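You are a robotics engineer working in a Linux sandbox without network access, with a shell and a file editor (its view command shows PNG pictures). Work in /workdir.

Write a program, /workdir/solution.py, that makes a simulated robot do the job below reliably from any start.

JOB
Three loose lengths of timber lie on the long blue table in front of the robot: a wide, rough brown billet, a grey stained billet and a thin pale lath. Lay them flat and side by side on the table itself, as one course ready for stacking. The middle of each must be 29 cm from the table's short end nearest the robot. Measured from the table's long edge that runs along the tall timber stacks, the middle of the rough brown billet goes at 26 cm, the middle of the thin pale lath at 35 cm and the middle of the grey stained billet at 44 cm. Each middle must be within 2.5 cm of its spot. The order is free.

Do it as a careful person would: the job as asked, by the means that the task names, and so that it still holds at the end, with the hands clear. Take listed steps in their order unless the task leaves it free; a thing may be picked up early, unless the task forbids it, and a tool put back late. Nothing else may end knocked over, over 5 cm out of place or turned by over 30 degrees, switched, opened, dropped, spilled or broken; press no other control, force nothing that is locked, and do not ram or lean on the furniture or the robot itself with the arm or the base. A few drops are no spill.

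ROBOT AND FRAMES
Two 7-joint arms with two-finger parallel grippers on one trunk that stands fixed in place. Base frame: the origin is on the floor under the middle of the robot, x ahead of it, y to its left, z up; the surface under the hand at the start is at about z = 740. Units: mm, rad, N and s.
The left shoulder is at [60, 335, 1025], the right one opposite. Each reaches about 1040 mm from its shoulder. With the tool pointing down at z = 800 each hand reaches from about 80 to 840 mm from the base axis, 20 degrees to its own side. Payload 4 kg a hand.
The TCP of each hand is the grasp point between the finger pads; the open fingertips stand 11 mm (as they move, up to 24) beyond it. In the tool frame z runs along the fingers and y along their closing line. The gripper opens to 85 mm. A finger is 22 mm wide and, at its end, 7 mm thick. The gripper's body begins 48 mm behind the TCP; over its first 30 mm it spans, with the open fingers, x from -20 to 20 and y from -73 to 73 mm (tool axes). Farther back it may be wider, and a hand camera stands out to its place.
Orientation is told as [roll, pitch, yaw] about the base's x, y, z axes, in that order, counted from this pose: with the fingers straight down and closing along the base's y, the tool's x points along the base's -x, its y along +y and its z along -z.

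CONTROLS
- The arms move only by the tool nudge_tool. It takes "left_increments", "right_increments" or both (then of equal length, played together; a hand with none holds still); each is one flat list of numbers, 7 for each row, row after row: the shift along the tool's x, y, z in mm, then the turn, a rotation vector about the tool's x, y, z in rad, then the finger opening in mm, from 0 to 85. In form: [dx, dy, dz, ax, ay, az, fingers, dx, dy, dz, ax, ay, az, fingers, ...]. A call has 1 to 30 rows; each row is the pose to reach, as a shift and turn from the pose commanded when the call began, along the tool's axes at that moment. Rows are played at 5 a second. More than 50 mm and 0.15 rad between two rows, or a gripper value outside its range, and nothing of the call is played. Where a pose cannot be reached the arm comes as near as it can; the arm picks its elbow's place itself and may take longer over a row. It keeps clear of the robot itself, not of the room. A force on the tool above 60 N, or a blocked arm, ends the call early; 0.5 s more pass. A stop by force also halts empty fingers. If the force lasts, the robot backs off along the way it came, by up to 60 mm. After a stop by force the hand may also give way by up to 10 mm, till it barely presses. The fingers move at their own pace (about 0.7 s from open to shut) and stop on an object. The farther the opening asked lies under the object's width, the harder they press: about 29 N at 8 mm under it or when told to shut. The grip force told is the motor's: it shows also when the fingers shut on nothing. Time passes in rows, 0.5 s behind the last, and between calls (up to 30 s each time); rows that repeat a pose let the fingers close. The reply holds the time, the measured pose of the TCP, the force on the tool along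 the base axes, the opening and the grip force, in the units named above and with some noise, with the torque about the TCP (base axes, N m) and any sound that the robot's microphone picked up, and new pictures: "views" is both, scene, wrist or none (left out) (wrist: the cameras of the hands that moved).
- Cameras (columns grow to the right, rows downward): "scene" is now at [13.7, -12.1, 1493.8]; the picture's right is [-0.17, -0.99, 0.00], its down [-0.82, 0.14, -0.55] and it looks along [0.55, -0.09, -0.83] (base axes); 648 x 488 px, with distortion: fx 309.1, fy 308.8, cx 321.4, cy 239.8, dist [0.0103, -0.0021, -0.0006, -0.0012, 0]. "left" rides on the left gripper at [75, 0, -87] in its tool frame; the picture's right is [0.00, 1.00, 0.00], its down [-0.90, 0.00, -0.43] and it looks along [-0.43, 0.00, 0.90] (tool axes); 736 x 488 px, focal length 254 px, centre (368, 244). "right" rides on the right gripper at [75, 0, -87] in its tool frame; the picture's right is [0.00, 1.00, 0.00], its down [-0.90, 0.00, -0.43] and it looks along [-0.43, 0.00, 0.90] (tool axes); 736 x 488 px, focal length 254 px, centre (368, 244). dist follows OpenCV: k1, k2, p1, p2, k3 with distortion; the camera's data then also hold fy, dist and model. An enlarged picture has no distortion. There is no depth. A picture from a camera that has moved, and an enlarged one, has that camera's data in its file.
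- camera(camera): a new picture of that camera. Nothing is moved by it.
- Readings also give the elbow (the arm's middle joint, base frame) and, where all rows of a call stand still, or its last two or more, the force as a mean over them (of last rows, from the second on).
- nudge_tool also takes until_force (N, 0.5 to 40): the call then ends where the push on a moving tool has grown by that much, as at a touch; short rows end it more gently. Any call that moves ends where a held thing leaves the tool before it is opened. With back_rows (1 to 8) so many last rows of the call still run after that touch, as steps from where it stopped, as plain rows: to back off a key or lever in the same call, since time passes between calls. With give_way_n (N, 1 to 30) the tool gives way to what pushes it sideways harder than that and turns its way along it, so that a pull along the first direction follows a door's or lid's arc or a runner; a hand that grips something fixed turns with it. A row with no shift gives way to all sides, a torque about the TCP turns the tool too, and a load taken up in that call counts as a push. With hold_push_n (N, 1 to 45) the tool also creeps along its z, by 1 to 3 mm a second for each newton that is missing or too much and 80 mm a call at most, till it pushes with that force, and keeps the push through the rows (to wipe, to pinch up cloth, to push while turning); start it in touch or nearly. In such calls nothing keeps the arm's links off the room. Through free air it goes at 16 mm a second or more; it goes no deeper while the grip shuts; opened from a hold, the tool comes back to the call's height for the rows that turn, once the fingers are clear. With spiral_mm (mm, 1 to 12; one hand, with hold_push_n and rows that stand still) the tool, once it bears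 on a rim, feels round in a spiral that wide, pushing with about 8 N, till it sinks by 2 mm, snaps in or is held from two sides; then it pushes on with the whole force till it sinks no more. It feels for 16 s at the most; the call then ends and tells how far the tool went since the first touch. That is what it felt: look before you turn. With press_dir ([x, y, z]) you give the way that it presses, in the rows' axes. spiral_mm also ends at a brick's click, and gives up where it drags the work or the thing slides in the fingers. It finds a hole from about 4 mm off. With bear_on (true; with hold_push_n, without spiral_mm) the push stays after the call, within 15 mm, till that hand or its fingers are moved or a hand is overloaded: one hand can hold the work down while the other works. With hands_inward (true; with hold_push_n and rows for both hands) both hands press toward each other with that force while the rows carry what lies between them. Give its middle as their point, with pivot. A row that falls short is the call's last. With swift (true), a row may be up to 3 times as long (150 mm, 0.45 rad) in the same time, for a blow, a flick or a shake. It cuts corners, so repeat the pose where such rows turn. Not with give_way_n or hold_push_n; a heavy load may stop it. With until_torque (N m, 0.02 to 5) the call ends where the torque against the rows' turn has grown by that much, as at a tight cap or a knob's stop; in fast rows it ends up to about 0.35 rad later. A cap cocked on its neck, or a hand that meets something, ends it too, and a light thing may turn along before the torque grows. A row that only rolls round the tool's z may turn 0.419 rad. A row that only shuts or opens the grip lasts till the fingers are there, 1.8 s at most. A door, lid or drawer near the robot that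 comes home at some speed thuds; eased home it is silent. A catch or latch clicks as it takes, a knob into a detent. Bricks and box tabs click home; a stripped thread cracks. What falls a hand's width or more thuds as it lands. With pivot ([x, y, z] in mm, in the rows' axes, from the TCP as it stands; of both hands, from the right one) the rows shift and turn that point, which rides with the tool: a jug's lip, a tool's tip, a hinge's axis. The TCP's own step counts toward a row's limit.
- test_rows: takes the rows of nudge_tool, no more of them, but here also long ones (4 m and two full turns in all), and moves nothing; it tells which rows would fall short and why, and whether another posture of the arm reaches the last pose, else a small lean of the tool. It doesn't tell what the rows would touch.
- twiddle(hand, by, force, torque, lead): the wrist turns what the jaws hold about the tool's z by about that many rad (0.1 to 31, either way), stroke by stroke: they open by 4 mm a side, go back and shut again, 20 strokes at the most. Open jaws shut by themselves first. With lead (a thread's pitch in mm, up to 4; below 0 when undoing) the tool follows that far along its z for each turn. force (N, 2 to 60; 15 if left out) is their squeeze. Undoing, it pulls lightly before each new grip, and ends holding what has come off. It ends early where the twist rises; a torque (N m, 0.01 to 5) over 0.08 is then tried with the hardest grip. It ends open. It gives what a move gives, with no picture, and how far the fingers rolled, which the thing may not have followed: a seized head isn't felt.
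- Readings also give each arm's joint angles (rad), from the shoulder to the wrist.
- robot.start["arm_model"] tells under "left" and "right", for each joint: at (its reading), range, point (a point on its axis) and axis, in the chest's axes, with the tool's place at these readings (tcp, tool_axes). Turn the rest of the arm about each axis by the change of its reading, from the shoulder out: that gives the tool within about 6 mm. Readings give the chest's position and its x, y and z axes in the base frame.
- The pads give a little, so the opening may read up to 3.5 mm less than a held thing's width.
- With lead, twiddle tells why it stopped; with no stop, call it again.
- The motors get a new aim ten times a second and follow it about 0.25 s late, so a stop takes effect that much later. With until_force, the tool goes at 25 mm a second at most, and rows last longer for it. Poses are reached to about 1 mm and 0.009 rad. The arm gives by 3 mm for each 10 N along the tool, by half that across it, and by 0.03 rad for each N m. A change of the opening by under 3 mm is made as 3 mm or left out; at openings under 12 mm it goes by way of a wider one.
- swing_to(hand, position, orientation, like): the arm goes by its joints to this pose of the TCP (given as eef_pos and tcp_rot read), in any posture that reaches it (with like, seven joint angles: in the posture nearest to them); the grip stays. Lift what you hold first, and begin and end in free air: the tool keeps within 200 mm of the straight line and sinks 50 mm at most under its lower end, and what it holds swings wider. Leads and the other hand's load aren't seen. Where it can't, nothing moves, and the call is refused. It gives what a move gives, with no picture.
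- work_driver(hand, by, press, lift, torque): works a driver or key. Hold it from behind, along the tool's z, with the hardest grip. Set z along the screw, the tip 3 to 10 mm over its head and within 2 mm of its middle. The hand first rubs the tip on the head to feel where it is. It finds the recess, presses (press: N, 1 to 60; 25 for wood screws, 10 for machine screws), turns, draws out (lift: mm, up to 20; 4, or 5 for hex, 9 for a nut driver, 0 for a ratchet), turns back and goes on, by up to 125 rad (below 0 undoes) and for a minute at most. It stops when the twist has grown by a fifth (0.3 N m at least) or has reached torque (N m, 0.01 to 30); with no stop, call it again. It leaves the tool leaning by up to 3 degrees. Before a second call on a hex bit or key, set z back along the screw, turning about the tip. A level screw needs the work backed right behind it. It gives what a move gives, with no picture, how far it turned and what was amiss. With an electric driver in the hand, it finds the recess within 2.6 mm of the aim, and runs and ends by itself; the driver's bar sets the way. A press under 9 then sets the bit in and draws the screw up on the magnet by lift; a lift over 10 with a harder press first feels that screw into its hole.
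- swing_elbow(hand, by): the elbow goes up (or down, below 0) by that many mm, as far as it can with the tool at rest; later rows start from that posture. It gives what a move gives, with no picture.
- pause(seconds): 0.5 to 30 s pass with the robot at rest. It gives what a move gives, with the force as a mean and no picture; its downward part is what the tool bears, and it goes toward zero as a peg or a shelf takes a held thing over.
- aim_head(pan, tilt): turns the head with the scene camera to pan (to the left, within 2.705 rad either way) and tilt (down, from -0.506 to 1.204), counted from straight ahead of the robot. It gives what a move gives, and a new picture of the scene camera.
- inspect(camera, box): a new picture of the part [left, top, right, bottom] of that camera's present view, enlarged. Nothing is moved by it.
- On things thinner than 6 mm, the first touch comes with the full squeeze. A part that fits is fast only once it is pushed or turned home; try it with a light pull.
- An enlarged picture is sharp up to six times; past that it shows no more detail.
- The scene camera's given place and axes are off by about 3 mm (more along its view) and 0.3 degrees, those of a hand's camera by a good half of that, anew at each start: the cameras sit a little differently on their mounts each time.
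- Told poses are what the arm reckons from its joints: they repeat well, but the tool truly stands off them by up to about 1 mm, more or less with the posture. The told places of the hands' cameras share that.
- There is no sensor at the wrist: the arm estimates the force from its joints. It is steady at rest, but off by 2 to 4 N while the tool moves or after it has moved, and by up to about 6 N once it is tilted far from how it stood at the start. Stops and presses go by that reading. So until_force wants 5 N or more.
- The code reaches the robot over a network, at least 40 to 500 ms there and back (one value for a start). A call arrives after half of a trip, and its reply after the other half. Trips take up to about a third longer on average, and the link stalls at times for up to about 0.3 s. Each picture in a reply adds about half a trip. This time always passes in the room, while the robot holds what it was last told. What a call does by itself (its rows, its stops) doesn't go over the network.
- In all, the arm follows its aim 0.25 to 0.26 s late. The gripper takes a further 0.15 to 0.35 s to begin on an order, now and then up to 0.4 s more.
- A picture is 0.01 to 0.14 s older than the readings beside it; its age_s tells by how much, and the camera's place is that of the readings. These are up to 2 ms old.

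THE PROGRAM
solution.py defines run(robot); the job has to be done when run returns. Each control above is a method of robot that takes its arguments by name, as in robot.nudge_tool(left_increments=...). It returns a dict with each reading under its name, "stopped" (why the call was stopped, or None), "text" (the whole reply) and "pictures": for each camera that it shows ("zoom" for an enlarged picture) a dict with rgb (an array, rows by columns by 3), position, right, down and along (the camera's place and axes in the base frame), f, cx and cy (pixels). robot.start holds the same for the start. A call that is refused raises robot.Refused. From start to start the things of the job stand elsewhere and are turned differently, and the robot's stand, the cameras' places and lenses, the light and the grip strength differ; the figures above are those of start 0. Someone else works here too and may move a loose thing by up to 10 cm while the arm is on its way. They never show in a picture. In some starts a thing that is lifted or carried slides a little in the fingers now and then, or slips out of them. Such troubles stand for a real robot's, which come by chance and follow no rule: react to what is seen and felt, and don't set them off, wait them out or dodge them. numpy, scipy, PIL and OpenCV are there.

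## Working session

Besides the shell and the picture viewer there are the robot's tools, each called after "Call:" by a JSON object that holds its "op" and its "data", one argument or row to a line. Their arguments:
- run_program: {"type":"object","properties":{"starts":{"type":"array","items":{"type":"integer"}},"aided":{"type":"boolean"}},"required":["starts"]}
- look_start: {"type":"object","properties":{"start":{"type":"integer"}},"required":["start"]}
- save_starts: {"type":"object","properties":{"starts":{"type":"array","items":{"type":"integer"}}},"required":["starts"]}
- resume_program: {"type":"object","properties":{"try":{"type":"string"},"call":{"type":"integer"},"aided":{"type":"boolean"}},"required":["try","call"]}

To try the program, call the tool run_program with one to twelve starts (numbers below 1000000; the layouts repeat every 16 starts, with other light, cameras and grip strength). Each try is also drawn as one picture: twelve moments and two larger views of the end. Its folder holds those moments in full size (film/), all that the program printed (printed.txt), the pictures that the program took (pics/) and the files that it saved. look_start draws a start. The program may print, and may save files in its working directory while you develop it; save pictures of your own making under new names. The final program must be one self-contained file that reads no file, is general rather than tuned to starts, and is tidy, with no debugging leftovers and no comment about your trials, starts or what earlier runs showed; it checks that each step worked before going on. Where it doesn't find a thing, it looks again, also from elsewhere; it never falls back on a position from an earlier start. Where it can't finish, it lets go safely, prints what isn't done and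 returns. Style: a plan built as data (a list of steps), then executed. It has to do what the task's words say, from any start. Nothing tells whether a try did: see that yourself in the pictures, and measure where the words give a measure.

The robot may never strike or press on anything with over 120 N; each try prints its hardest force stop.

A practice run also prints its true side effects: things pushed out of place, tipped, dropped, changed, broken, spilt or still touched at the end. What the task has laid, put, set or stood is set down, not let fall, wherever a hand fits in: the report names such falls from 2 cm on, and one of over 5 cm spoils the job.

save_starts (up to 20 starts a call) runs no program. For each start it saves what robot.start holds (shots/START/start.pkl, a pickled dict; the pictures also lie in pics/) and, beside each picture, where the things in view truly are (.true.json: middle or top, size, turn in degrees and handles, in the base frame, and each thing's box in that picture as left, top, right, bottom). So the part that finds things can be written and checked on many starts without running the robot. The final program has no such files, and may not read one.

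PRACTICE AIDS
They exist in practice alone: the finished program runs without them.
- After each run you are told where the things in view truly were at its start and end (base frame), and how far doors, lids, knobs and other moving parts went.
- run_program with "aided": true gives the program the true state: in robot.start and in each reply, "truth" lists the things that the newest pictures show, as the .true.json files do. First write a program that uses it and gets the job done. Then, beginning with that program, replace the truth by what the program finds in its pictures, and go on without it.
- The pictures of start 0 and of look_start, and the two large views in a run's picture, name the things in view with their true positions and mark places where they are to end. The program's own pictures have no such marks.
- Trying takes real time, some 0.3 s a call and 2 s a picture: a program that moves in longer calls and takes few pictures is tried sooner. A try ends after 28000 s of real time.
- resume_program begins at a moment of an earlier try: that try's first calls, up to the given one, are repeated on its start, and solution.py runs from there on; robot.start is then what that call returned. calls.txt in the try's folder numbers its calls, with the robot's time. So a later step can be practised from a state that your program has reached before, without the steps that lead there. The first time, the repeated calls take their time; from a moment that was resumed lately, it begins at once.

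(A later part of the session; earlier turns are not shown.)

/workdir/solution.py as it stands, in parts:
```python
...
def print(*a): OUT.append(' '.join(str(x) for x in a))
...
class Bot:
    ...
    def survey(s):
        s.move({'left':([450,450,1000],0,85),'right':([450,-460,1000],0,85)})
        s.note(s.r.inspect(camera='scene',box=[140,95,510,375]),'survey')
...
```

```bash
cd /workdir; for d in runs/004_*; do echo == $d; grep -v 'CHANGE after' $d/out.txt | grep -E 'STOP|swing|CHANGE' | cut -c1-250; done; python3 -c "
import pickle,numpy as np,glob
for d in sorted(glob.glob('runs/004*')):
    L=pickle.load(open(d+'/log.pkl','rb'))
    o=[]
    for n in ('rough dark billet','sticker lath','stained billet'):
        seq=[]
        for e in L:
            c=e['truth'][n]['centre']
            if not seq or np.linalg.norm(np.subtract(seq[-1][1],c))>2: seq.append((e['tag'],[int(v) for v in c],e['truth'][n]['tilt']))
        o.append(' '.join(f'{t[0]}{c[2]}/{ti}' for t,c,ti in seq))
    print(d[-8:],o,'j7',[round(max(abs(e['read'][h+'_joint angles'][6]) for e in L),2) for h in('left','right')], [round(min((e['read'][h+'_joint angles'][2]) for e in L[1:]),2) for h in('left','right')],[round(max((e['read'][h+'_joint angles'][2]) for e in L[1:]),2) for h in('left','right')])
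"
```

```text
== runs/004_start10
== runs/004_start11
== runs/004_start12
  STOP set None [] [540.0, -70.0, np.float64(759.4433175063662)] [540.1, -69.3, 765.3] [-1.7, -3.3, 7.7] 65.3
  STOP after None [] [np.float64(540.1), np.float64(-69.5), 940] [540.4, -69.4, 934.5] [0.8, -2.0, -0.3] 85.2
== runs/004_start14
== runs/004_start15
  STOP set None [] [540.0, 60.0, np.float64(762.6220177428105)] [540.5, 59.5, 769.3] [-2.2, 1.0, 5.5] 49.9
  STOP after None [] [np.float64(540.4), np.float64(59.6), 940] [540.9, 60.4, 934.3] [0.4, 0.0, -0.7] 72.3
== runs/004_start18
== runs/004_start20
swing 17.7 None [-1.14, 0.684, -1.408, 1.644, 0.686, 1.412, 2.789] [449.9, -460.0, 999.8] [1.5, 1.1, -1.7]
== runs/004_start29
swing 18.2 None [-1.129, 0.721, -1.471, 1.653, 0.726, 1.443, 2.721] [450.1, 450.0, 1000.2] [1.0, -0.9, -3.1]
== runs/004_start6
  STOP set None [] [590.0, -120.0, np.float64(759.4433175063662)] [591.0, -120.5, 765.1] [0.1, -1.4, 7.8] 65.6
  STOP after None [] [np.float64(591.1), np.float64(-120.6), 940] [590.1, -119.8, 935.0] [-0.4, 0.1, -1.8] 84.8
  STOP set stopped in row 10 (left hand): the force on the tool changed by as much as was asked; the commanded pose now lies on the row's line, as far along as the tool got ["stopped in row 10 (left hand): the force on the tool changed by as much as 
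== runs/004_start7
== runs/004_start8
== runs/004_start9
  STOP set None [] [540.0, -120.0, np.float64(759.4433175063662)] [540.2, -119.3, 763.6] [-1.7, -0.8, 3.2] 65.1
  STOP set None [] [540.0, 60.0, np.float64(762.6220177428105)] [540.7, 59.9, 769.6] [-3.2, 2.3, 6.8] 50.0
  STOP after None [] [np.float64(541.0), np.float64(60.0), 940] [540.5, 60.7, 934.2] [0.2, 0.1, -0.4] 72.5
_start10 ['s751/0 l784/0 c783/0 a751/0', 's750/0 l781/0 c781/0 a750/0', 's752/0 l784/0 c783/0 a752/0'] j7 [2.73, 2.97] [-1.51, -1.28] [-0.97, -0.82]
_start11 ['s751/0 l782/1 c782/0 a751/0', 's750/0 l782/0 c781/0 a750/0', 's752/0 l783/0 c784/0 a752/0'] j7 [2.92, 3.06] [-1.26, -1.31] [-0.85, -0.74]
_start12 ['s751/0 l782/0 c778/0 a751/0', 's750/0 l779/0 c779/0 a750/0', 's752/0 l783/0 c780/0 a752/0'] j7 [2.88, 3.06] [-1.31, -1.3] [-0.88, -0.73]
_start14 ['s751/0 l783/1 c784/0 a751/0', 's750/0 l783/0 c782/0 a750/0', 's752/0 l784/0 c783/1 a752/0'] j7 [2.92, 3.06] [-1.27, -1.29] [-0.85, -0.73]
_start15 ['s751/0 l783/0 c782/0 a751/0', 's750/0 l781/1 c781/0 a750/0', 's752/0 l784/0 c779/0 a752/0'] j7 [2.99, 2.92] [-1.27, -1.28] [-0.84, -0.85]
_start18 ['s751/0 l783/0 c783/0 a751/0', 's750/0 l782/0 c782/0 a750/0', 's752/0 l784/0 c783/0 a752/0'] j7 [2.9, 3.06] [-1.24, -1.28] [-0.8, -0.75]
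_start20 ['s751/0 l782/0 c783/1 a751/0', 's750/0 l781/0 c783/0 a750/0', 's752/0 l783/0 c782/0 a752/0'] j7 [3.06, 2.79] [-1.24, -1.45] [-0.82, -1.0]
_start29 ['s751/0 l783/0 c783/0 a751/0', 's750/0 l782/1 c780/0 a750/0', 's752/0 l784/0 c783/0 a752/0'] j7 [2.74, 3.06] [-1.47, -1.28] [-0.98, -0.76]
4_start6 ['s751/0 l778/0 c778/0 a751/0', 's750/0 l782/1 c781/0 a750/0', 's752/0 l783/1 c776/1 a752/0'] j7 [2.9, 2.94] [-1.25, -1.27] [-0.81, -0.84]
4_start7 ['s751/0 l784/0 c783/1 a751/0', 's750/0 l781/0 c781/0 a750/0', 's752/0 l783/0 c783/0 a752/0'] j7 [3.06, 2.9] [-1.25, -1.27] [-0.8, -0.84]
4_start8 ['s751/0 l782/0 c782/0 a751/0', 's750/0 l783/0 c781/0 a750/0', 's752/0 l784/1 c785/0 a752/0'] j7 [3.06, 3.04] [-1.27, -1.29] [-0.81, -0.76]
4_start9 ['s751/0 l783/0 c780/0 a751/0', 's750/0 l781/0 c781/0 a750/0', 's752/0 l777/0 c778/0 a752/0'] j7 [3.06, 2.99] [-1.26, -1.26] [-0.8, -0.79]
```

```bash
cd /workdir; cat > my/data.py <<'EOF'
import pickle,glob,numpy as np
NAMES={'brown':'rough dark billet','lath':'sticker lath','grey':'stained billet'}
def logs(pat='runs/00[34]_*'):
    for d in sorted(glob.glob('/workdir/'+pat)):
        yield d.split('/')[-1], pickle.load(open(d+'/log.pkl','rb'))
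def tpose(e,k):
    t=e['truth'][NAMES[k]]; return np.array([t['centre'][0],t['centre'][1],np.radians(t['yaw']%180-90)])
def tcorner(e):
    t=e['truth']['far table top']['top']; return np.array([t[0]-170,t[1]-350])
def proj(p,P):
    d=np.asarray(P,float)-p['position']; z=d@p['along']; x=d@p['right']/z; y=d@p['down']/z
    if p.get('dist') is not None:
        k1,k2,p1,p2,k3=p['dist']; r=x*x+y*y; g=1+r*(k1+r*(k2+r*k3))
        x,y=x*g+2*p1*x*y+p2*(r+2*x*x),y*g+p1*(r+2*y*y)+2*p2*x*y
    return np.stack([p['f']*x+p['cx'],p.get('fy',p['f'])*y+p['cy']],-1)
EOF
cat > my/col.py <<'EOF'
from data import *
import cv2
SZ={'brown':(554,65,22),'lath':(500,30,20),'grey':(490,50,24)}
def samp(p,P):
    uv=np.round(proj(p,P)).astype(int); H,W=p['rgb'].shape[:2]
    ok=(uv[:,0]>=0)&(uv[:,0]<W)&(uv[:,1]>=0)&(uv[:,1]<(H if W<700 else 270)); uv=uv[ok]
    return cv2.GaussianBlur(p['rgb'],(3,3),0)[uv[:,1],uv[:,0]].astype(float)
def grid(x0,x1,y0,y1,z): 
    X,Y=np.meshgrid(np.linspace(x0,x1,40),np.linspace(y0,y1,8)); return np.c_[X.ravel(),Y.ravel(),np.full(X.size,z)]
import collections
S=collections.defaultdict(list)
for n,L in logs():
    for e in L:
        if e['tag'] not in('survey','high','low'): continue
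        for c,p in e['pictures'].items():
            if c=='scene': continue
            c='zoom' if c=='zoom' else 'wrist'
            co=tcorner(e); reg={}
            for k,(l,w,h) in SZ.items():
                x,y,_=tpose(e,k); reg[k]=grid(x-l*.45,x+l*.45,y-w*.2,y+w*.2,740+h)
            ys=[tpose(e,k)[1] for k in SZ]
            g=grid(co[0]+40,co[0]+600,co[1]+40,co[1]+660,740); g=g[np.min(np.abs(g[:,1:2]-ys),1)>70]; reg['table']=g
            reg['floor']=grid(co[0],co[0]+600,co[1]+730,co[1]+780,740)
            reg['rim']=grid(co[0],co[0]+300,co[1]+4,co[1]+8,740) if ys[0]>co[1]+80 else g[:0]
            for k,g in reg.items():
                v=samp(p,g) if len(g) else []
                if len(v)>20:
                    b=(v[:,2]-v[:,0])/(v[:,2]+v[:,0]+20); S[c,k].append([*np.percentile(b,[5,50,95]),*np.percentile(v[:,1],[5,50,95]),*np.percentile(v[:,0],[5,50,95])])
np.set_printoptions(precision=2,suppress=True,linewidth=200)
for k,v in sorted(S.items()):
    v=np.array(v); print(k,len(v)); print('   min',v.min(0)); print('   med',np.median(v,0)); print('   max',v.max(0))
EOF
cd my; python3 col.py; python3 - <<'EOF'
from data import *
from PIL import Image
ims=[];ims2=[]
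for n,L in logs():
    ims.append([e for e in L if e['tag']=='survey'][0]['pictures']['zoom']['rgb'])
    ims2.append([e for e in L if e['tag']=='high'][2]['pictures']['left']['rgb'])
def m(ims,f,cols,s):
    h,w=[int(v*s) for v in ims[0].shape[:2]]
    W=Image.new('RGB',(w*cols,h*((len(ims)+cols-1)//cols)))
    for k,i in enumerate(ims): W.paste(Image.fromarray(i).resize((w,h),Image.LANCZOS),((k%cols)*w,(k//cols)*h))
    W.save(f)
m(ims2[:16],'a.png',4,.5)
EOF
```

```text
('wrist', 'brown') 73
   min [ -0.3   -0.23  -0.21  76.55  99.5  117.9  107.55 128.   145.  ]
   med [ -0.23  -0.18  -0.15 109.95 136.5  157.   145.   171.   191.  ]
   max [ -0.15  -0.12  -0.09 152.95 179.5  191.25 192.   214.   221.25]
('wrist', 'floor') 62
   min [  0.02   0.03   0.04 113.   126.   137.25 107.75 120.   131.25]
   med [  0.07   0.08   0.1  143.95 156.75 175.53 135.45 147.5  164.05]
   max [  0.11   0.12   0.14 198.4  216.   239.8  183.4  203.   227.4 ]
('wrist', 'grey') 74
   min [  0.01   0.02   0.02 104.95 113.   122.   104.   112.5  122.  ]
   med [  0.05   0.05   0.06 140.68 150.5  161.82 137.   147.   157.35]
   max [  0.09   0.1    0.1  181.7  189.   207.3  179.   184.   196.5 ]
('wrist', 'lath') 66
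   min [ -0.18  -0.05  -0.05  59.   166.   175.    84.75 176.   182.  ]
   med [ -0.04  -0.02  -0.01 180.18 207.   218.55 195.65 219.5  228.  ]
   max [  0.01   0.02   0.19 243.   251.   255.   252.   254.   255.  ]
('wrist', 'rim') 26
   min [-0.16 -0.02  0.01 25.   36.5  49.45 21.   36.   47.45]
   med [ -0.02   0.03   0.09  48.48  70.5  114.    49.48  73.   120.17]
   max [  0.04   0.11   0.26 101.5  116.   149.   113.5  123.   155.75]
('wrist', 'table') 61
   min [  0.22   0.34   0.4   71.    82.   122.85  35.    44.    65.  ]
   med [  0.39   0.45   0.5  104.45 130.   158.    54.    70.    90.8 ]
   max [  0.48   0.52   0.55 143.85 160.   222.5   75.6   96.   159.  ]
('zoom', 'brown') 72
   min [ -0.3   -0.26  -0.23  78.   100.   129.   110.   132.   163.  ]
   med [ -0.23  -0.19  -0.15 107.95 137.25 169.03 142.97 173.   198.55]
   max [ -0.15  -0.11  -0.08 128.9  161.   193.   175.   202.   234.  ]
('zoom', 'floor') 72
   min [  0.     0.02   0.04 100.   114.   122.    95.   110.   119.  ]
   med [  0.07   0.09   0.11 130.97 144.5  154.53 121.57 137.75 147.55]
   max [  0.1    0.12   0.14 152.95 165.   177.05 149.   164.   177.05]
('zoom', 'grey') 72
   min [ -0.03  -0.02  -0.01  90.   104.   113.    94.   107.   116.  ]
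   med [  0.04   0.05   0.06 121.97 136.5  148.03 120.97 134.5  145.  ]
   max [  0.08   0.09   0.1  144.   157.   201.   154.95 166.   197.05]
('zoom', 'lath') 72
   min [ -0.19  -0.07  -0.06  71.85 161.   179.    99.8  176.   191.  ]
   med [ -0.11  -0.02  -0.01 123.5  199.75 215.03 150.03 209.   224.  ]
   max [ -0.05   0.01   0.04 195.95 224.   239.   195.9  244.   254.05]
('zoom', 'rim') 67
   min [-0.19 -0.07  0.   16.   33.   55.   15.   37.   54.05]
   med [ -0.11   0.04   0.12  28.    66.5  105.05  26.    70.   119.  ]
   max [  0.01   0.11   0.38  85.5  123.   157.   100.9  140.   183.  ]
('zoom', 'table') 72
   min [  0.3    0.37   0.46  60.    99.5  125.1   30.    49.5   73.05]
   med [  0.39   0.47   0.53  85.47 124.25 154.07  41.98  64.    88.  ]
   max [  0.42   0.5    0.56 102.95 152.5  180.    56.95  90.   114.15]
```

View /workdir/my/a.png

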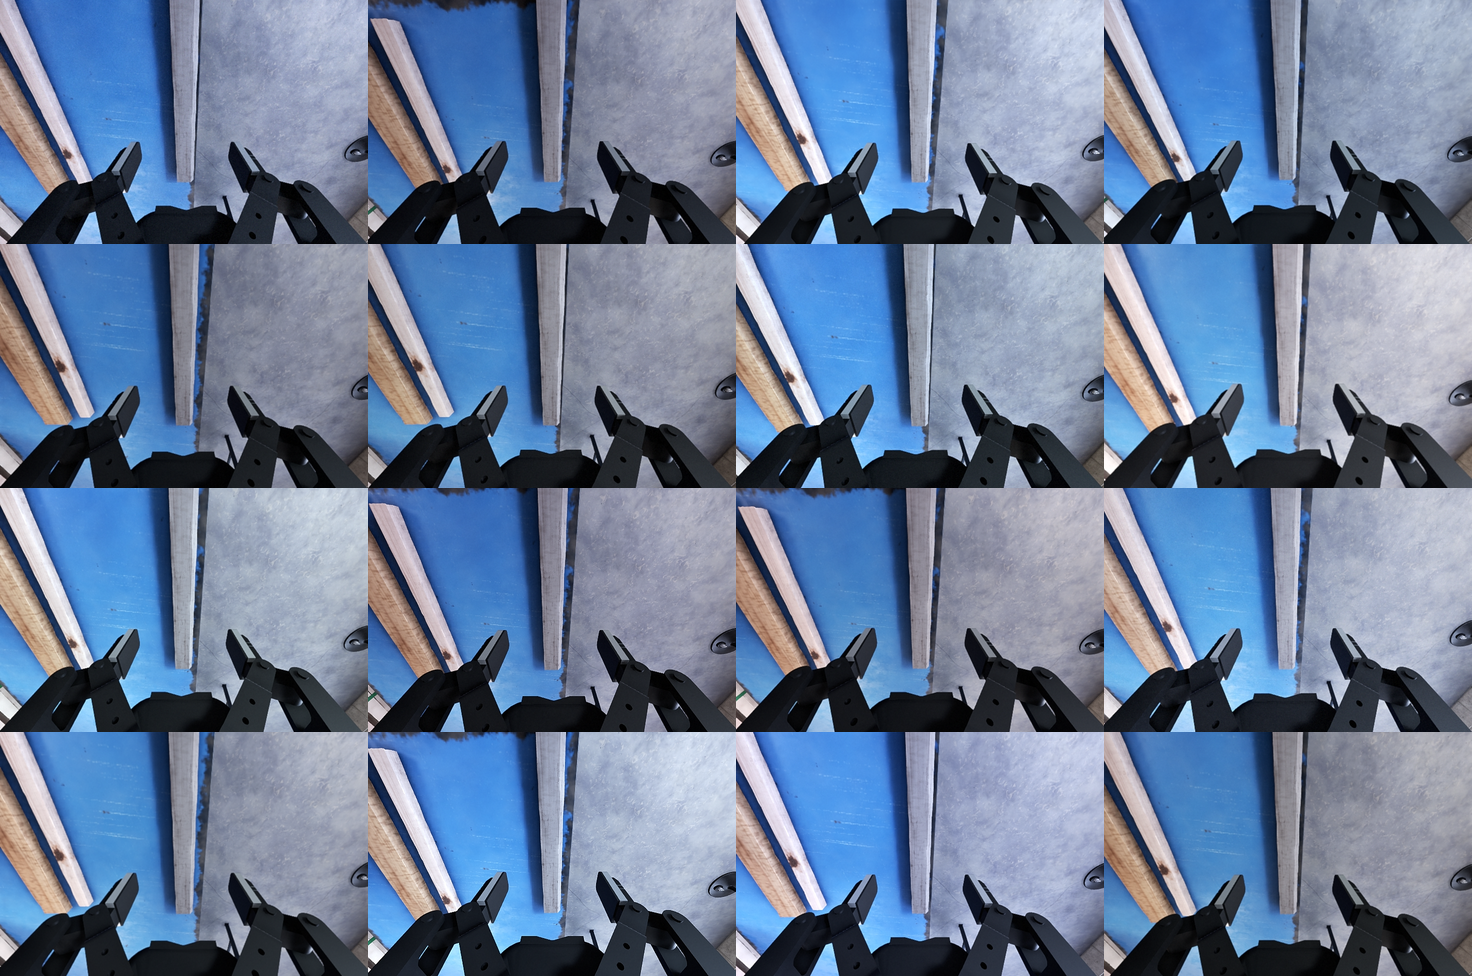

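```bash
cd /workdir; cat > my/part1.py <<'EOF'
"""Lay three lengths of timber flat and side by side on the blue table.

The head camera surveys the table and the timber. From that a plan is built as a
list of steps and executed; a step that finds things other than planned raises
Trouble, upon which the hand lets go safely and a new plan is built from a new survey.

Units are mm, rad and N. A place is (x, y, yaw) in the base frame.
"""
from collections import namedtuple

import cv2
import numpy as np
from scipy.ndimage import gaussian_filter1d
from scipy.spatial.transform import Rotation

# ----------------------------------------------------------------------------- the job

# tone is (blue - red) / (blue + red); from_edge is measured from the edge along the stacks.
Timber = namedtuple("Timber", "name length width height tone from_edge")
TIMBERS = (
    Timber("rough brown billet", 554, 65, 22, -0.18, 260),
    Timber("grey stained billet", 490, 50, 24, 0.05, 440),
    Timber("thin pale lath", 500, 30, 20, -0.02, 350),
)
FROM_END = 290
TABLE_Z = 740
WORK_LENGTH = 1100                  # the part of the table that is searched
RIM = 32                            # the worn, dark border of the table top
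AIM_MM, AIM_RAD = 11, 0.035         # a piece farther off than this is laid again
ALLOWED_MM, ALLOWED_RAD = 22, 0.09  # the job's tolerance, less what a survey may err

# ----------------------------------------------------------------------------- the robot

HANDS = ("left", "right")
SIDE = {"left": 1, "right": -1}
SHOULDER = {"left": np.array([60, 335, 1025]), "right": np.array([60, -335, 1025])}
FINGERS_DOWN = np.diag([-1.0, 1.0, -1.0])
HAND_LENGTH = 310                   # from the wrist to the TCP
EASY_REACH = 705                    # from the shoulder to the wrist
MAX_OPENING = 85
FINGER_THICKNESS = 8


class Trouble(Exception):
    """A step did not work, or things are not as the plan has them."""


# ----------------------------------------------------------------------------- geometry

def to_base(place, along, across):
    """Base x, y of points given along and across a place."""
    along, across = np.broadcast_arrays(along, across)
    c, s = np.cos(place[2]), np.sin(place[2])
    return np.stack([place[0] + c * along - s * across, place[1] + s * along + c * across], -1)


def to_local(place, xy):
    """The inverse of to_base."""
    dx, dy = xy[..., 0] - place[0], xy[..., 1] - place[1]
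    c, s = np.cos(place[2]), np.sin(place[2])
    return c * dx + s * dy, c * dy - s * dx


def shifted(place, along=0.0, across=0.0, turn=0.0):
    return np.array([*to_base(place, along, across), place[2] + turn])


def half_turns(angle):
    """The smallest turn that brings a bar to the same direction."""
    return (angle + np.pi / 2) % np.pi - np.pi / 2


def near(a, b, mm, rad):
    return np.linalg.norm(a[:2] - b[:2]) <= mm and abs(half_turns(a[2] - b[2])) <= rad


def distance_to(timber, place, xy):
    """How far points lie outside a piece's footprint."""
    along, across = to_local(place, xy)
    return np.hypot(np.maximum(np.abs(along) - timber.length / 2, 0),
                    np.maximum(np.abs(across) - timber.width / 2, 0))


def ramp(values, zero, one):
    return np.clip((values - zero) / (one - zero), 0, 1)


class Table(namedtuple("Table", "corner width stacks_on_right")):
    """corner is the place of the near right corner, its yaw along the table's length."""

    def spot(self, timber):
        across = timber.from_edge if self.stacks_on_right else self.width - timber.from_edge
        return shifted(self.corner, FROM_END, across)

    def inset(self, xy):
        """How far points lie inside the near end and the long edges."""
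        along, across = to_local(self.corner, xy)
        return np.minimum(along, np.minimum(across, self.width - across))


# ----------------------------------------------------------------------------- seeing

class View:
    """A picture that is sampled at points of the room."""

    def __init__(self, picture):
        self.picture = picture
        self.position = np.asarray(picture["position"], float)
        self.axes = np.array([picture["right"], picture["down"], picture["along"]], float)
        rgb = cv2.GaussianBlur(np.asarray(picture["rgb"], np.float32), (0, 0), 0.7)
        self.red, self.blue = rgb[..., 0].copy(), rgb[..., 2].copy()
        self.tone = (self.blue - self.red) / (self.blue + self.red + 20)
        self.light = np.log(self.red + 20)
        self.clear = np.ones(self.red.shape, np.float32)

    def project(self, points):
        """Columns, rows and depths of base points."""
        p = self.picture
        local = (points - self.position) @ self.axes.T
        depth = np.maximum(local[..., 2], 1e-3)
        x, y = (np.clip(local[..., i] / depth, -2.5, 2.5) for i in (0, 1))
        if p.get("dist") is not None:
            k1, k2, p1, p2, k3 = p["dist"]
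            r2 = x * x + y * y
            gain = 1 + r2 * (k1 + r2 * (k2 + r2 * k3))
            x, y = (x * gain + 2 * p1 * x * y + p2 * (r2 + 2 * x * x),
                    y * gain + p1 * (r2 + 2 * y * y) + 2 * p2 * x * y)
        return p["f"] * x + p["cx"] - 0.5, p.get("fy", p["f"]) * y + p["cy"] - 0.5, depth

    def sample(self, xy, z, *images):
        """The images' values on a grid of points at height z; 0 outside the picture."""
        points = np.concatenate([xy, np.full(xy.shape[:-1] + (1,), z)], -1)
        column, row, _ = self.project(points)
        column, row = column.astype(np.float32), row.astype(np.float32)
        return [cv2.remap(image, column, row, cv2.INTER_LINEAR) for image in images]

    def hide_arm(self, joints):
        """Blank out an arm, given its shoulder, elbow, wrist and TCP."""
        for start, end, radius in zip(joints, joints[1:], (75, 70, 90)):
            for column, row, depth in zip(*self.project(np.linspace(start, end, 14))):
                if depth > radius:
                    size = int(self.picture["f"] * radius / depth)
                    cv2.circle(self.clear, (int(column), int(row)), size, 0, -1)

    def hide_fingers(self, opening):
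        """Blank out the gripper in the picture of its own camera."""
        rows, columns = np.indices(self.clear.shape)
        right = (columns - self.picture["cx"]) / self.picture["f"]
        down = (rows - self.picture["cy"]) / self.picture["f"]
        beside = np.abs(right) > (opening / 2 - 4) / 122
        self.clear[(down > 0.61) | ((down > 0.09) & beside)] = 0

    def timber_maps(self, table, xy, z):
        """On a grid at height z: how much like timber it looks, and whether that counts.

        Only what has the table behind it counts, as the floor is as grey as timber.
        """
        red, tone, light, clear = self.sample(xy, z, self.red, self.tone, self.light, self.clear)
        stretch = (self.position[2] - TABLE_Z) / (self.position[2] - z)
        inset = table.inset(self.position[:2] + (xy - self.position[:2]) * stretch)
        paint = np.median(self.blue[self.tone > 0.25]) if (self.tone > 0.25).any() else 200
        bright = np.where(inset < RIM, ramp(red / paint, 0.40, 0.58), 1)
        wood = ramp(tone, 0.28, 0.12) * bright
        counts = (clear > 0.99) & (inset > -2)
        return wood.astype(np.float32), counts.astype(np.float32), tone, light


def rough_table(view):
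    """The table as the outline of its blue paint gives it, or None."""
    cell = 4
    x, y = np.meshgrid(np.arange(0, 1500, cell), np.arange(-900, 900, cell), indexing="ij")
    xy = np.stack([x, y], -1).astype(float)
    tone, clear = view.sample(xy, TABLE_Z, view.tone, view.clear)
    blue = ((tone > 0.25) & (clear > 0.5)).astype(np.uint8)
    blue = cv2.morphologyEx(blue, cv2.MORPH_OPEN, np.ones((5, 5), np.uint8))
    joined = cv2.morphologyEx(blue, cv2.MORPH_CLOSE, np.ones((1, 25), np.uint8))
    count, labels, stats, _ = cv2.connectedComponentsWithStats(joined)
    if count < 2:
        return None
    points = xy[(labels == 1 + np.argmax(stats[1:, cv2.CC_STAT_AREA])) & (blue > 0)]
    if len(points) * cell ** 2 < 300_000:
        return None

    def width_at(yaw):
        across = to_local((0, 0, yaw), points)[1]
        return np.ptp(np.percentile(across, [0.5, 99.5]))

    yaw = min(np.arange(-0.5, 0.5, 0.005), key=width_at)
    along, across = to_local((0, 0, yaw), points)
    right, left = np.percentile(across, [0.3, 99.7])
    corner = shifted((0, 0, yaw), np.percentile(along, 0.3), right)
    return Table(corner, left - right, True)


def find_table(view):
    """The table by the steps from its dark rim to what lies beyond, or None."""
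    rough = rough_table(view)
    if rough is None:
        return None
    outward = np.arange(-12.0, 46.0)
    lengthwise = np.arange(20.0, WORK_LENGTH, 6)[:, None]
    crosswise = np.arange(10.0, rough.width - 10, 6)[:, None]
    edges = ((-outward, crosswise), (lengthwise, -outward), (lengthwise, rough.width + outward))

    def edge_steps(turn):
        found = []
        for along, across in edges:
            xy = to_base(shifted(rough.corner, turn=turn), along, across)
            light, clear = view.sample(xy, TABLE_Z, view.light, view.clear)
            step = np.clip(step_filter(light, 2.5), -0.5, 0.5) * (clear.min(1, keepdims=True) > 0.99)
            step = step.mean(0)
            found.append((step.max(), outward[step.argmax()]))
        return np.array(found)

    turn = max(np.arange(-0.02, 0.0201, 0.002), key=lambda t: edge_steps(t)[:, 0].sum())
    strengths, (end, right, left) = edge_steps(turn).T
    if strengths.min() < 0.08:
        return None
    corner = shifted(shifted(rough.corner, turn=turn), -end + 3, -right)
    width = rough.width + right + left

    def timber_share(across):
        xy = to_base(corner, lengthwise + 500, across)
        return (view.sample(xy, TABLE_Z, view.tone)[0] < -0.03).mean()

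    beyond = np.arange(50.0, 500.0, 10)
    return Table(corner, width, timber_share(-beyond) >= timber_share(width + beyond))


def step_filter(values, sigma):
    """The rise of values along their rows, scaled so that a sharp step gives its height."""
    return gaussian_filter1d(values, sigma, axis=1, order=1, mode="nearest") * sigma * 2.5


def outline(view, timber, place):
    """Ends and sides of a piece's silhouette in the plane of its top, from its middle."""
    share = timber.height / (view.position[2] - TABLE_Z)
    bounds = []
    for eye, half in zip(to_local(place, view.position[:2]), (timber.length / 2, timber.width / 2)):
        bounds.append((min(-half, -half + (eye + half) * share), max(half, half + (eye - half) * share)))
    return bounds


def fit_across(view, table, timber, place, reach, slopes):
    """Shift and turn a place so that the piece's long edges match the picture."""
    _, (right, left) = outline(view, timber, place)
    along = np.arange(-timber.length / 2 + 15, timber.length / 2 - 15, 4)[:, None]
    across = np.arange(-110.0, 111.0)
    wood, counts, _, light = view.timber_maps(table, to_base(place, along, across), TABLE_Z + timber.height)
    counts = cv2.erode(counts, np.ones((1, 5), np.uint8))
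    rise = step_filter(wood, 2.0) * counts
    contrast = np.minimum(np.abs(step_filter(light, 2.0)), 0.5) * counts
    fill = cv2.blur((2 * wood - 1) * counts, (int(left - right) | 1, 1))
    shifts = np.arange(-reach, reach + 0.1, 0.5)

    def along_line(image, offset, slope):
        columns = (offset + shifts + slope * along - across[0]).astype(np.float32)
        rows = np.broadcast_to(np.arange(len(along), dtype=np.float32)[:, None], columns.shape)
        return cv2.remap(image, columns, rows.copy(), cv2.INTER_LINEAR).mean(0)

    scores = np.array([along_line(contrast + rise, right, slope) + along_line(contrast - rise, left, slope)
                       + along_line(fill, (right + left) / 2, slope) for slope in slopes])
    i, j = np.unravel_index(scores.argmax(), scores.shape)
    return shifted(place, across=shifts[j], turn=np.arctan(slopes[i]))


def fit_along(view, table, timber, place, reach):
    """Shift a place lengthwise onto the piece's ends; it stays where no end is in sight."""
    (back, front), _ = outline(view, timber, place)
    along = np.arange(back - reach, front + reach + 2)
    across = np.linspace(-0.25, 0.25, 5) * timber.width
    xy = to_base(place, along[:, None], across)
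    wood, counts, _, _ = view.timber_maps(table, xy, TABLE_Z + timber.height)
    total = np.concatenate([[0], np.cumsum(((2 * wood - 1) * counts).mean(1))])
    shifts = np.arange(-reach, reach + 1)
    starts = shifts + reach
    scores = total[starts + int(round(front - back))] - total[starts] - 0.15 * np.abs(shifts)
    return shifted(place, along=shifts[scores.argmax()])


def fit_timber(view, table, timber, place):
    """The place of a piece that lies close to the given one."""
    place = fit_across(view, table, timber, place, 30, np.linspace(-0.08, 0.08, 33))
    place = fit_along(view, table, timber, place, 120)
    return fit_across(view, table, timber, place, 5, np.linspace(-0.012, 0.012, 25))


Match = namedtuple("Match", "in_sight agrees")


def match(view, table, timber, place):
    """The share of a piece's top that is in sight, and whether it looks like that piece."""
    along = np.arange(-timber.length / 2 + 8, timber.length / 2 - 8, 4)[:, None]
    across = np.linspace(-0.5, 0.5, 9) * (timber.width - 9)
    wood, counts, tone, _ = view.timber_maps(table, to_base(place, along, across), TABLE_Z + timber.height)
    if not counts.any():
        return Match(0.0, False)
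    filled = wood[counts > 0].mean()
    off_tone = abs(np.median(tone[counts > 0]) - timber.tone)
    return Match(counts.mean(), filled > 0.85 and off_tone < 0.12)


def search_timber(view, table, timber, known):
    """Where on the table a piece most likely lies, apart from the pieces already known."""
    cell, half = 5, 170
    steps = (np.arange(2 * half + 1) - half) * float(cell)
    middle = shifted(table.corner, WORK_LENGTH / 2 - 100, table.width / 2)
    xy = to_base(middle, steps[:, None], steps)
    wood, counts, tone, _ = view.timber_maps(table, xy, TABLE_Z + timber.height / 2)
    for other, place in known.items():
        wood[distance_to(other, place, xy) < 3] = 0
    wood *= counts
    layers = np.dstack([2 * wood - counts, wood, wood * tone, table.inset(xy) > 0]).astype(np.float32)
    length, width = int(timber.length / cell) | 1, int(timber.width / cell) | 1
    best_score, best = -np.inf, None
    for turn in np.radians(np.arange(-90, 90, 2.5)):
        spin = cv2.getRotationMatrix2D((half, half), -np.degrees(turn), 1)
        turned = cv2.warpAffine(layers, spin, layers.shape[:2])
        fill, amount, tint, _ = cv2.split(cv2.blur(turned, (width, length), borderType=cv2.BORDER_CONSTANT))
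        wider = cv2.blur(turned[..., 1], (width + 6, length), borderType=cv2.BORDER_CONSTANT)
        surplus = (wider * (width + 6) - amount * width) / 6
        off_tone = np.maximum(np.abs(tint / np.maximum(amount, 0.05) - timber.tone) - 0.06, 0)
        score = np.where(turned[..., 3] > 0.5, fill - 0.4 * surplus - 5 * off_tone, -np.inf)
        i, j = np.unravel_index(score.argmax(), score.shape)
        if score[i, j] > best_score:
            best_score, best = score[i, j], shifted(shifted(middle, turn=turn), steps[i], steps[j])
    return best


def find_timbers(view, table, known):
    """The known places, with those of the other pieces that this view shows well."""
    places = dict(known)
    for timber in TIMBERS:
        if timber not in places:
            place = fit_timber(view, table, timber, search_timber(view, table, timber, places))
            seen = match(view, table, timber, place)
            if seen.agrees and seen.in_sight > 0.5:
                places[timber] = place
    return places
EOF
cat > my/ev1.py <<'EOF'
import sys,time
from data import *
exec(open('/workdir/my/part1.py').read())
K=dict(zip(('brown','grey','lath'),TIMBERS))
np.set_printoptions(precision=1,suppress=True,linewidth=200)
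R=[]
for n,L in logs():
    e=[e for e in L if e['tag']=='head'][0]; z=[e for e in L if e['tag']=='survey'][0]
    for nm,p in (('scene',e['pictures']['scene']),('zoom',z['pictures']['zoom']))[:int(sys.argv[1])]:
        v=View(p); t0=time.time(); T=find_table(v)
        if T is None: print(n,'no table'); continue
        P=find_timbers(v,T,{}); ce=T.corner[:2]-tcorner(e)
        s=f'{n[-7:]} {nm} tab {ce} yaw {np.degrees(T.corner[2]):.2f} w {T.width:.0f} {T.stacks_on_right}'
        for k,t in K.items():
            if t not in P: s+=f' {k} MISSING'; continue
            a,c=to_local(T.corner,P[t][:2]); tr=tpose(e,k)[:2]-tcorner(e); d=np.array([a,c])-tr
            s+=f' | {k} {d} {np.degrees(P[t][2]-T.corner[2]):.1f}'; R.append(d)
        print(s,f'{time.time()-t0:.1f}s')
R=np.array(R); print(R.mean(0),R.std(0),np.abs(R).max(0))
EOF
cd my; python3 ev1.py 1
```

```text
_start1 scene tab [-5.1 11.4] yaw -0.74 w 680 True | brown [-5.  -8.8] 0.9 | grey [-16.  -11.4] 1.1 | lath [-10.  -14.2] 0.7 1.0s
start13 scene tab [-10.4   4.4] yaw -0.40 w 683 True | brown [ 0.  -3.8] 0.3 | grey [ 62.  -53.8] 0.3 | lath [-72.   56.2] 0.6 0.9s
_start2 scene tab [ -9. -13.] yaw 0.00 w 696 True | brown [ 2.  10.5] -0.1 | grey [7. 6.] 0.0 | lath [3.  9.5] -0.2 0.8s
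_start3 scene tab [ -3.5 -17.1] yaw -0.23 w 707 True | brown [ 5.  15.1] -0.3 | grey [ 5.  14.6] 0.3 | lath [ 5.  17.6] 0.0 0.9s
_start4 scene tab [-5.   4.9] yaw 0.23 w 675 True | brown [ 8.  -8.5] -0.5 | grey [  5. -12.] -0.2 | lath [  3.  -10.5] 0.0 0.7s
003_start5 no table
start10 scene tab [-5.2  5.3] yaw -0.80 w 696 True | brown [10.  -2.6] 0.7 | grey [ 0. -1.] 0.7 | lath [-0.  -1.5] 0.9 0.8s
start11 scene tab [-1.  -0.9] yaw -0.29 w 690 True | brown [3.  4.7] 0.2 | grey [ 2.  -0.8] 0.3 | lath [1.  1.7] 0.3 0.8s
start12 scene tab [  0.4 -22.9] yaw -0.11 w 703 True | brown [ 9.  14.9] -0.5 | grey [ 3. 12.] 0.2 | lath [ 4.  15.5] 0.0 0.8s
start14 scene tab [ -1. -15.] yaw 0.00 w 704 True | brown [ 7.  13.1] -0.2 | grey [ 2. 13.] 0.3 | lath [ 5.  16.5] 0.0 0.8s
start15 scene tab [-1.5  5.5] yaw -0.63 w 682 True | brown [ 9.  -1.2] 0.3 | grey [ -9.  -11.9] 0.9 | lath [-2.  -6.2] 0.6 0.8s
start18 scene tab [-1.   2.9] yaw 0.23 w 685 True | brown [11. -6.] -0.3 | grey [ 9.  -5.5] 0.0 | lath [ 9. -3.] -0.3 0.8s
start20 scene tab [1.1 7. ] yaw 0.57 w 682 True | brown [ 9.  -9.7] -0.4 | grey [ 9.  -5.7] -0.1 | lath [ 6.  -7.2] 0.0 0.8s
start29 scene tab [ 2.7 -6.4] yaw -0.17 w 694 True | brown [6.  4.4] -0.1 | grey [0.  1.8] 0.9 | lath [4.  5.9] 0.0 0.8s
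_start6 scene tab [-6.3 -2.4] yaw -0.29 w 699 True | brown [10.   4.6] -0.1 | grey [ 9.  11.6] 0.4 | lath [7.  7.6] 0.3 0.8s
_start7 scene tab [-3.   4.1] yaw -0.23 w 683 True | brown [ 3.  -6.1] 0.2 | grey [  5.  -10.5] 0.3 | lath [ 1.  -7.5] 0.3 0.8s
_start8 scene tab [-4.1  6.1] yaw -0.23 w 693 True | brown [9. 0.] 0.4 | grey [ 4. -0.] 0.5 | lath [4. 1.] 0.3 0.8s
_start9 scene tab [-6.1 -5.3] yaw 0.29 w 695 True | brown [7.  4.6] -0.1 | grey [10.   3.6] 0.0 | lath [5.  5.6] 0.0 0.8s
[3.6 1.2] [14.4 14. ] [72.  56.2]
```

```bash
cd /workdir/my; cat > vis1.py <<'EOF'
from data import *
exec(open('/workdir/my/part1.py').read())
ims=[]
for n,L in logs():
    if n.split('start')[1] not in ('1','12','5','13'): continue
    e=[e for e in L if e['tag']=='head'][0]; v=View(e['pictures']['scene'])
    c=np.array([*tcorner(e),0]); r=rough_table(v); print(n,r.corner-c,r.width)
    xy=to_base(c,np.arange(1150,-120,-1.6)[:,None],np.arange(780,-100,-2.2))
    im=v.sample(xy,740,v.picture['rgb'])[0].copy()
    for T,col in ((r,(0,255,0)),(find_table(v),(255,0,0))):
        if T is not None: im[np.abs(T.inset(xy))<.9]=col
    ims.append(im)
cv2.imwrite('a.png',np.hstack(ims)[...,::-1])
EOF
python3 vis1.py
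```

```text
003_start1 [1.29674148e+01 1.31579767e+01 5.00000000e-03] 649.645533126717
003_start13 [1.07061084e+01 1.52234944e+01 5.00000000e-03] 646.5297157427103
003_start5 [1.6000000e+01 2.2000000e+01 4.4408921e-16] 652.0
004_start12 [ 1.44480159e+01  1.30534296e+01 -1.00000000e-02] 659.9317848618227
```

View /workdir/my/a.png

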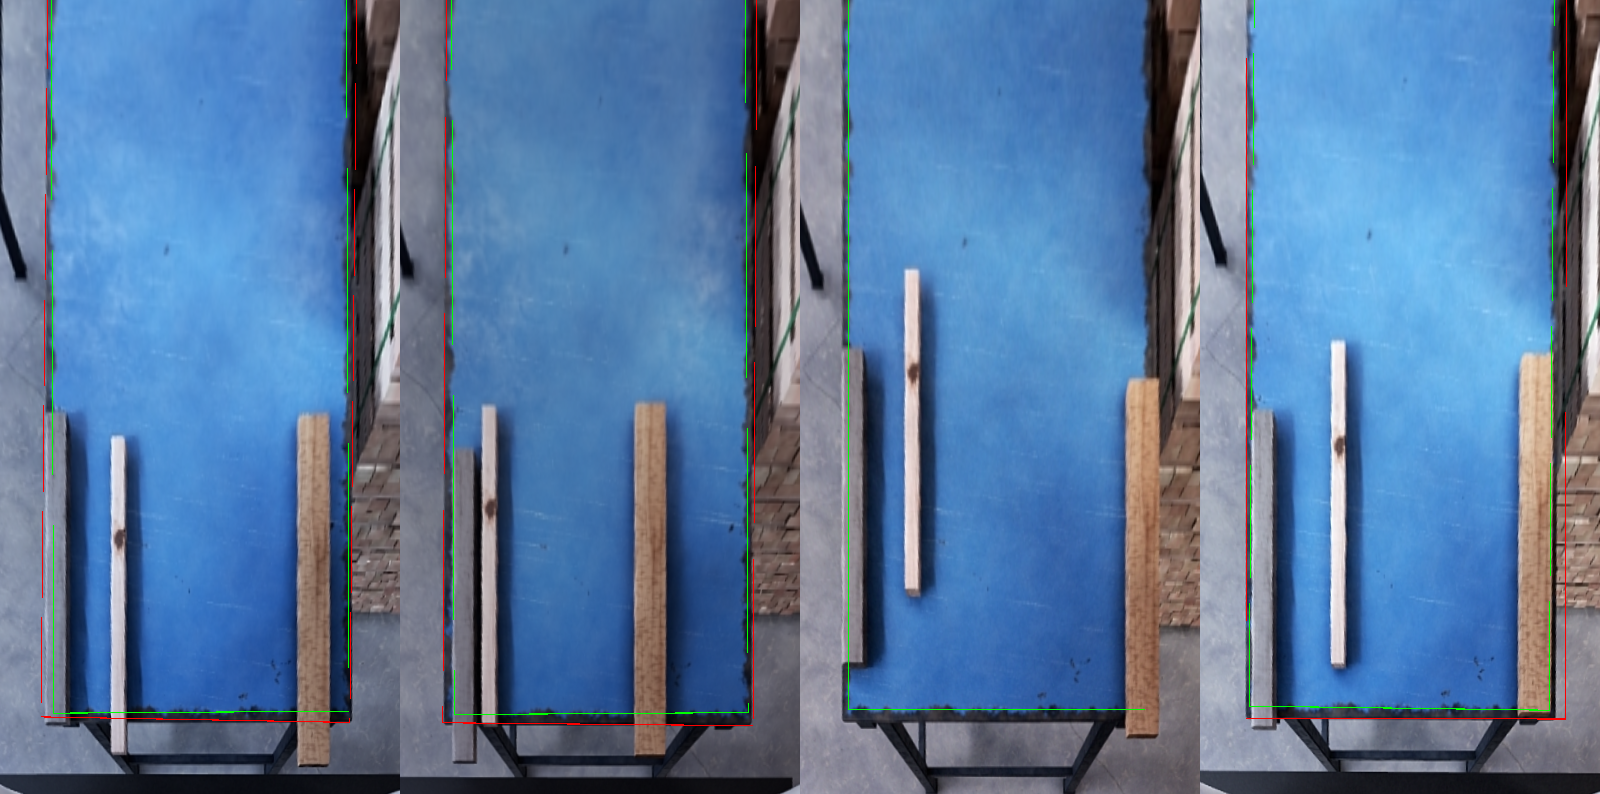

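```bash
cd /workdir/my; cat > vis2.py <<'EOF'
from data import *
exec(open('/workdir/my/part1.py').read())
np.set_printoptions(precision=1,suppress=True,linewidth=220)
o=np.arange(-40,30,1.); out=[]; ims=[]
for n,L in logs():
    e=[e for e in L if e['tag']=='survey'][-1]; v=View(e['pictures']['zoom']); c=np.array([*tcorner(e),0])
    r=[]
    for al,ac in ((-o,np.arange(200,500,4.)[:,None]),(np.arange(20,150,4.)[:,None],-o),(np.arange(20,150,4.)[:,None],700+o)):
        s=step_filter(v.sample(to_base(c,al,ac),740,v.red)[0],1.5).mean(0); r.append(o[s.argmax()])
    out.append([-r[0],-r[1],700+r[2]])
    if len(ims)<8:
        xy=to_base(c,np.arange(900,-50,-1.2)[:,None],np.arange(100,-60,-.9)); im=v.sample(xy,740,v.picture['rgb'])[0].copy(); im[::8,111]=(255,0,0); ims.append(im)
out=np.array(out); print(out.T, out.mean(0),out.std(0),(out[:,2]-out[:,1]))
cv2.imwrite('a.png',np.hstack(ims)[...,::-1])
EOF
python3 vis2.py
```

```text
[[ -6. -10.  -9.  -3.  -7.  -5.  -2.  -2.  -1.  -2.  -0.  -3.  -4.   2.  -6.  -3.  -5.  -9.]
 [  7.   7.   5.   3.   4.   8.   5.   7.  -2.   5.   8.   3.   6.   3.   6.   5.  11.   6.]
 [681. 685. 685. 689. 682. 688. 688. 688. 680. 690. 683. 690. 692. 687. 693. 684. 696. 691.]] [ -4.2   5.4 687.3] [3.2 2.7 4.2] [674. 678. 680. 686. 678. 680. 683. 681. 682. 685. 675. 687. 686. 684. 687. 679. 685. 685.]
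```

View /workdir/my/a.png

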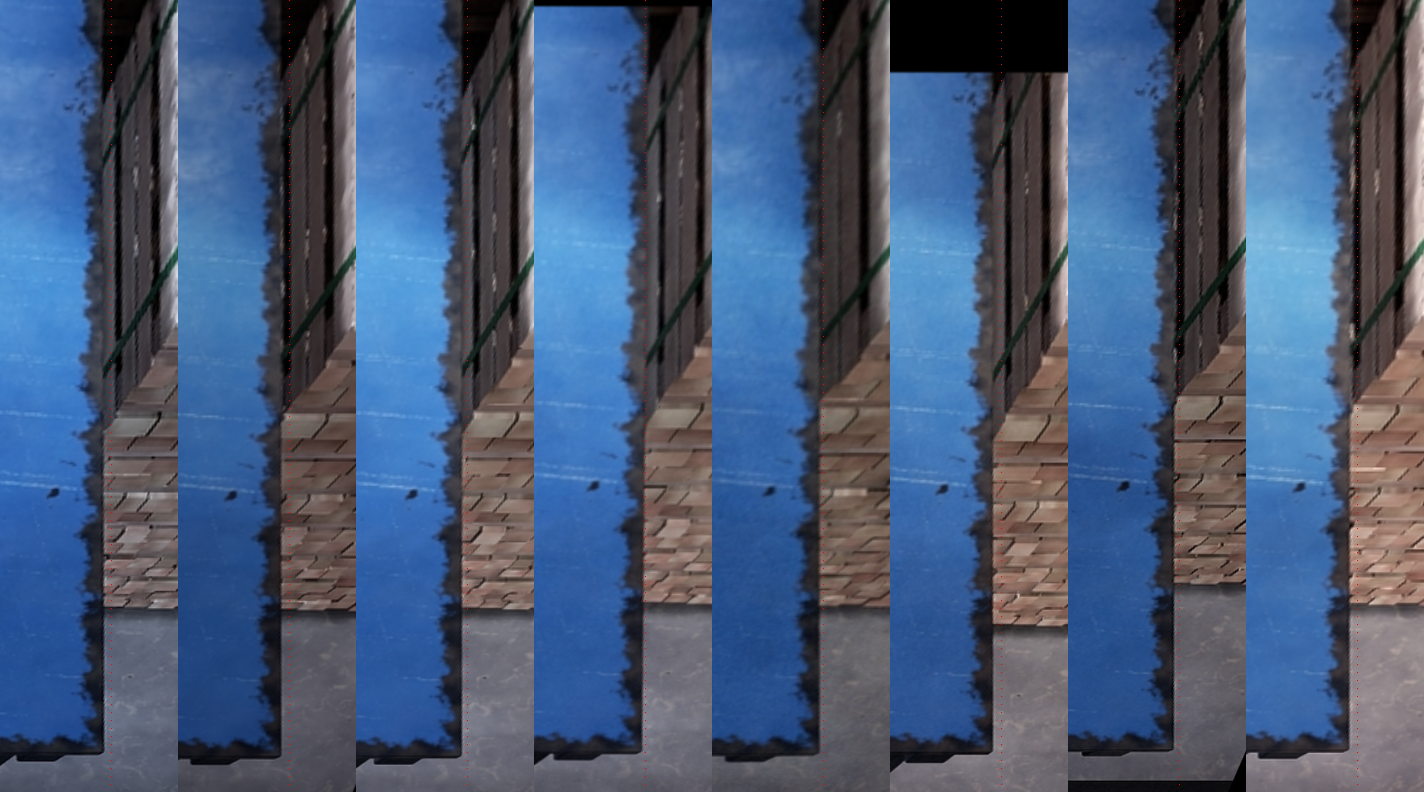

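```bash
cd /workdir/my; cat > col2.py <<'EOF'
from data import *
exec(open('/workdir/my/part1.py').read())
import collections
K=dict(zip(('brown','grey','lath'),TIMBERS)); S=collections.defaultdict(list)
for n,L in logs():
    for e in L:
        if e['tag'] not in('head','high','low','after'): continue
        for c,p in e['pictures'].items():
            v=View(p); paint=np.median(v.blue[v.tone>.25])
            if c!='scene': v.hide_fingers(e['read'][c+'_opening'])
            elif e['tag']!='head': continue
            for k,t in K.items():
                pl=tpose(e,k)
                if c!='scene' and abs(pl[1]-p['position'][1])>100: continue
                r,to,cl=v.sample(to_base(pl,np.arange(-230,230,4.)[:,None],np.linspace(-.2,.2,5)*t.width),740+t.height,v.red,v.tone,v.clear)
                if cl.mean()>.2: S[c if c=='scene' else e['tag'],k].append([np.median(r[cl>.99])/paint,np.percentile(r[cl>.99],10)/paint,np.median(to[cl>.99]),paint])
np.set_printoptions(precision=2,suppress=True,linewidth=200)
for k,v in sorted(S.items()): v=np.array(v); print(k,len(v),v.min(0),np.median(v,0),v.max(0))
EOF
python3 col2.py
```

```text
('after', 'brown') 36 [  0.81   0.73  -0.21 166.01] [  0.95   0.85  -0.16 193.29] [  1.05   0.93  -0.11 239.3 ]
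('after', 'grey') 18 [  0.64   0.57   0.01 174.77] [  0.69   0.64   0.04 208.3 ] [  0.78   0.73   0.09 236.16]
('after', 'lath') 36 [  0.97   0.71  -0.05 168.81] [  1.08   1.01  -0.02 196.45] [  1.2    1.1    0.02 236.16]
('high', 'brown') 18 [  0.77   0.66  -0.23 132.48] [  0.91   0.79  -0.18 196.07] [  1.02   0.89  -0.13 241.16]
('high', 'grey') 24 [  0.65   0.61   0.01 172.18] [  0.71   0.66   0.05 208.78] [  0.81   0.76   0.09 233.08]
('high', 'lath') 18 [  1.02   0.97  -0.05 165.36] [  1.14   1.07  -0.02 193.92] [  1.31   1.21   0.02 233.08]
('low', 'brown') 18 [  0.77   0.65  -0.24 131.  ] [  0.9    0.78  -0.19 183.03] [  1.     0.87  -0.14 231.95]
('low', 'grey') 24 [  0.64   0.57   0.02 167.17] [  0.7    0.63   0.06 203.25] [  0.78   0.71   0.1  249.23]
('low', 'lath') 18 [  1.01   0.77  -0.05 164.96] [  1.12   0.87  -0.02 192.01] [  1.22   1.     0.02 249.23]
('scene', 'brown') 18 [  0.71   0.63  -0.25 168.46] [  0.82   0.73  -0.19 199.78] [  0.99   0.9   -0.13 226.33]
('scene', 'grey') 18 [  0.66   0.61  -0.01 168.46] [  0.7    0.65   0.05 199.78] [  0.86   0.81   0.09 226.33]
('scene', 'lath') 18 [  1.     0.79  -0.06 168.46] [  1.1    1.03  -0.01 199.78] [  1.24   1.18   0.01 226.33]
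```

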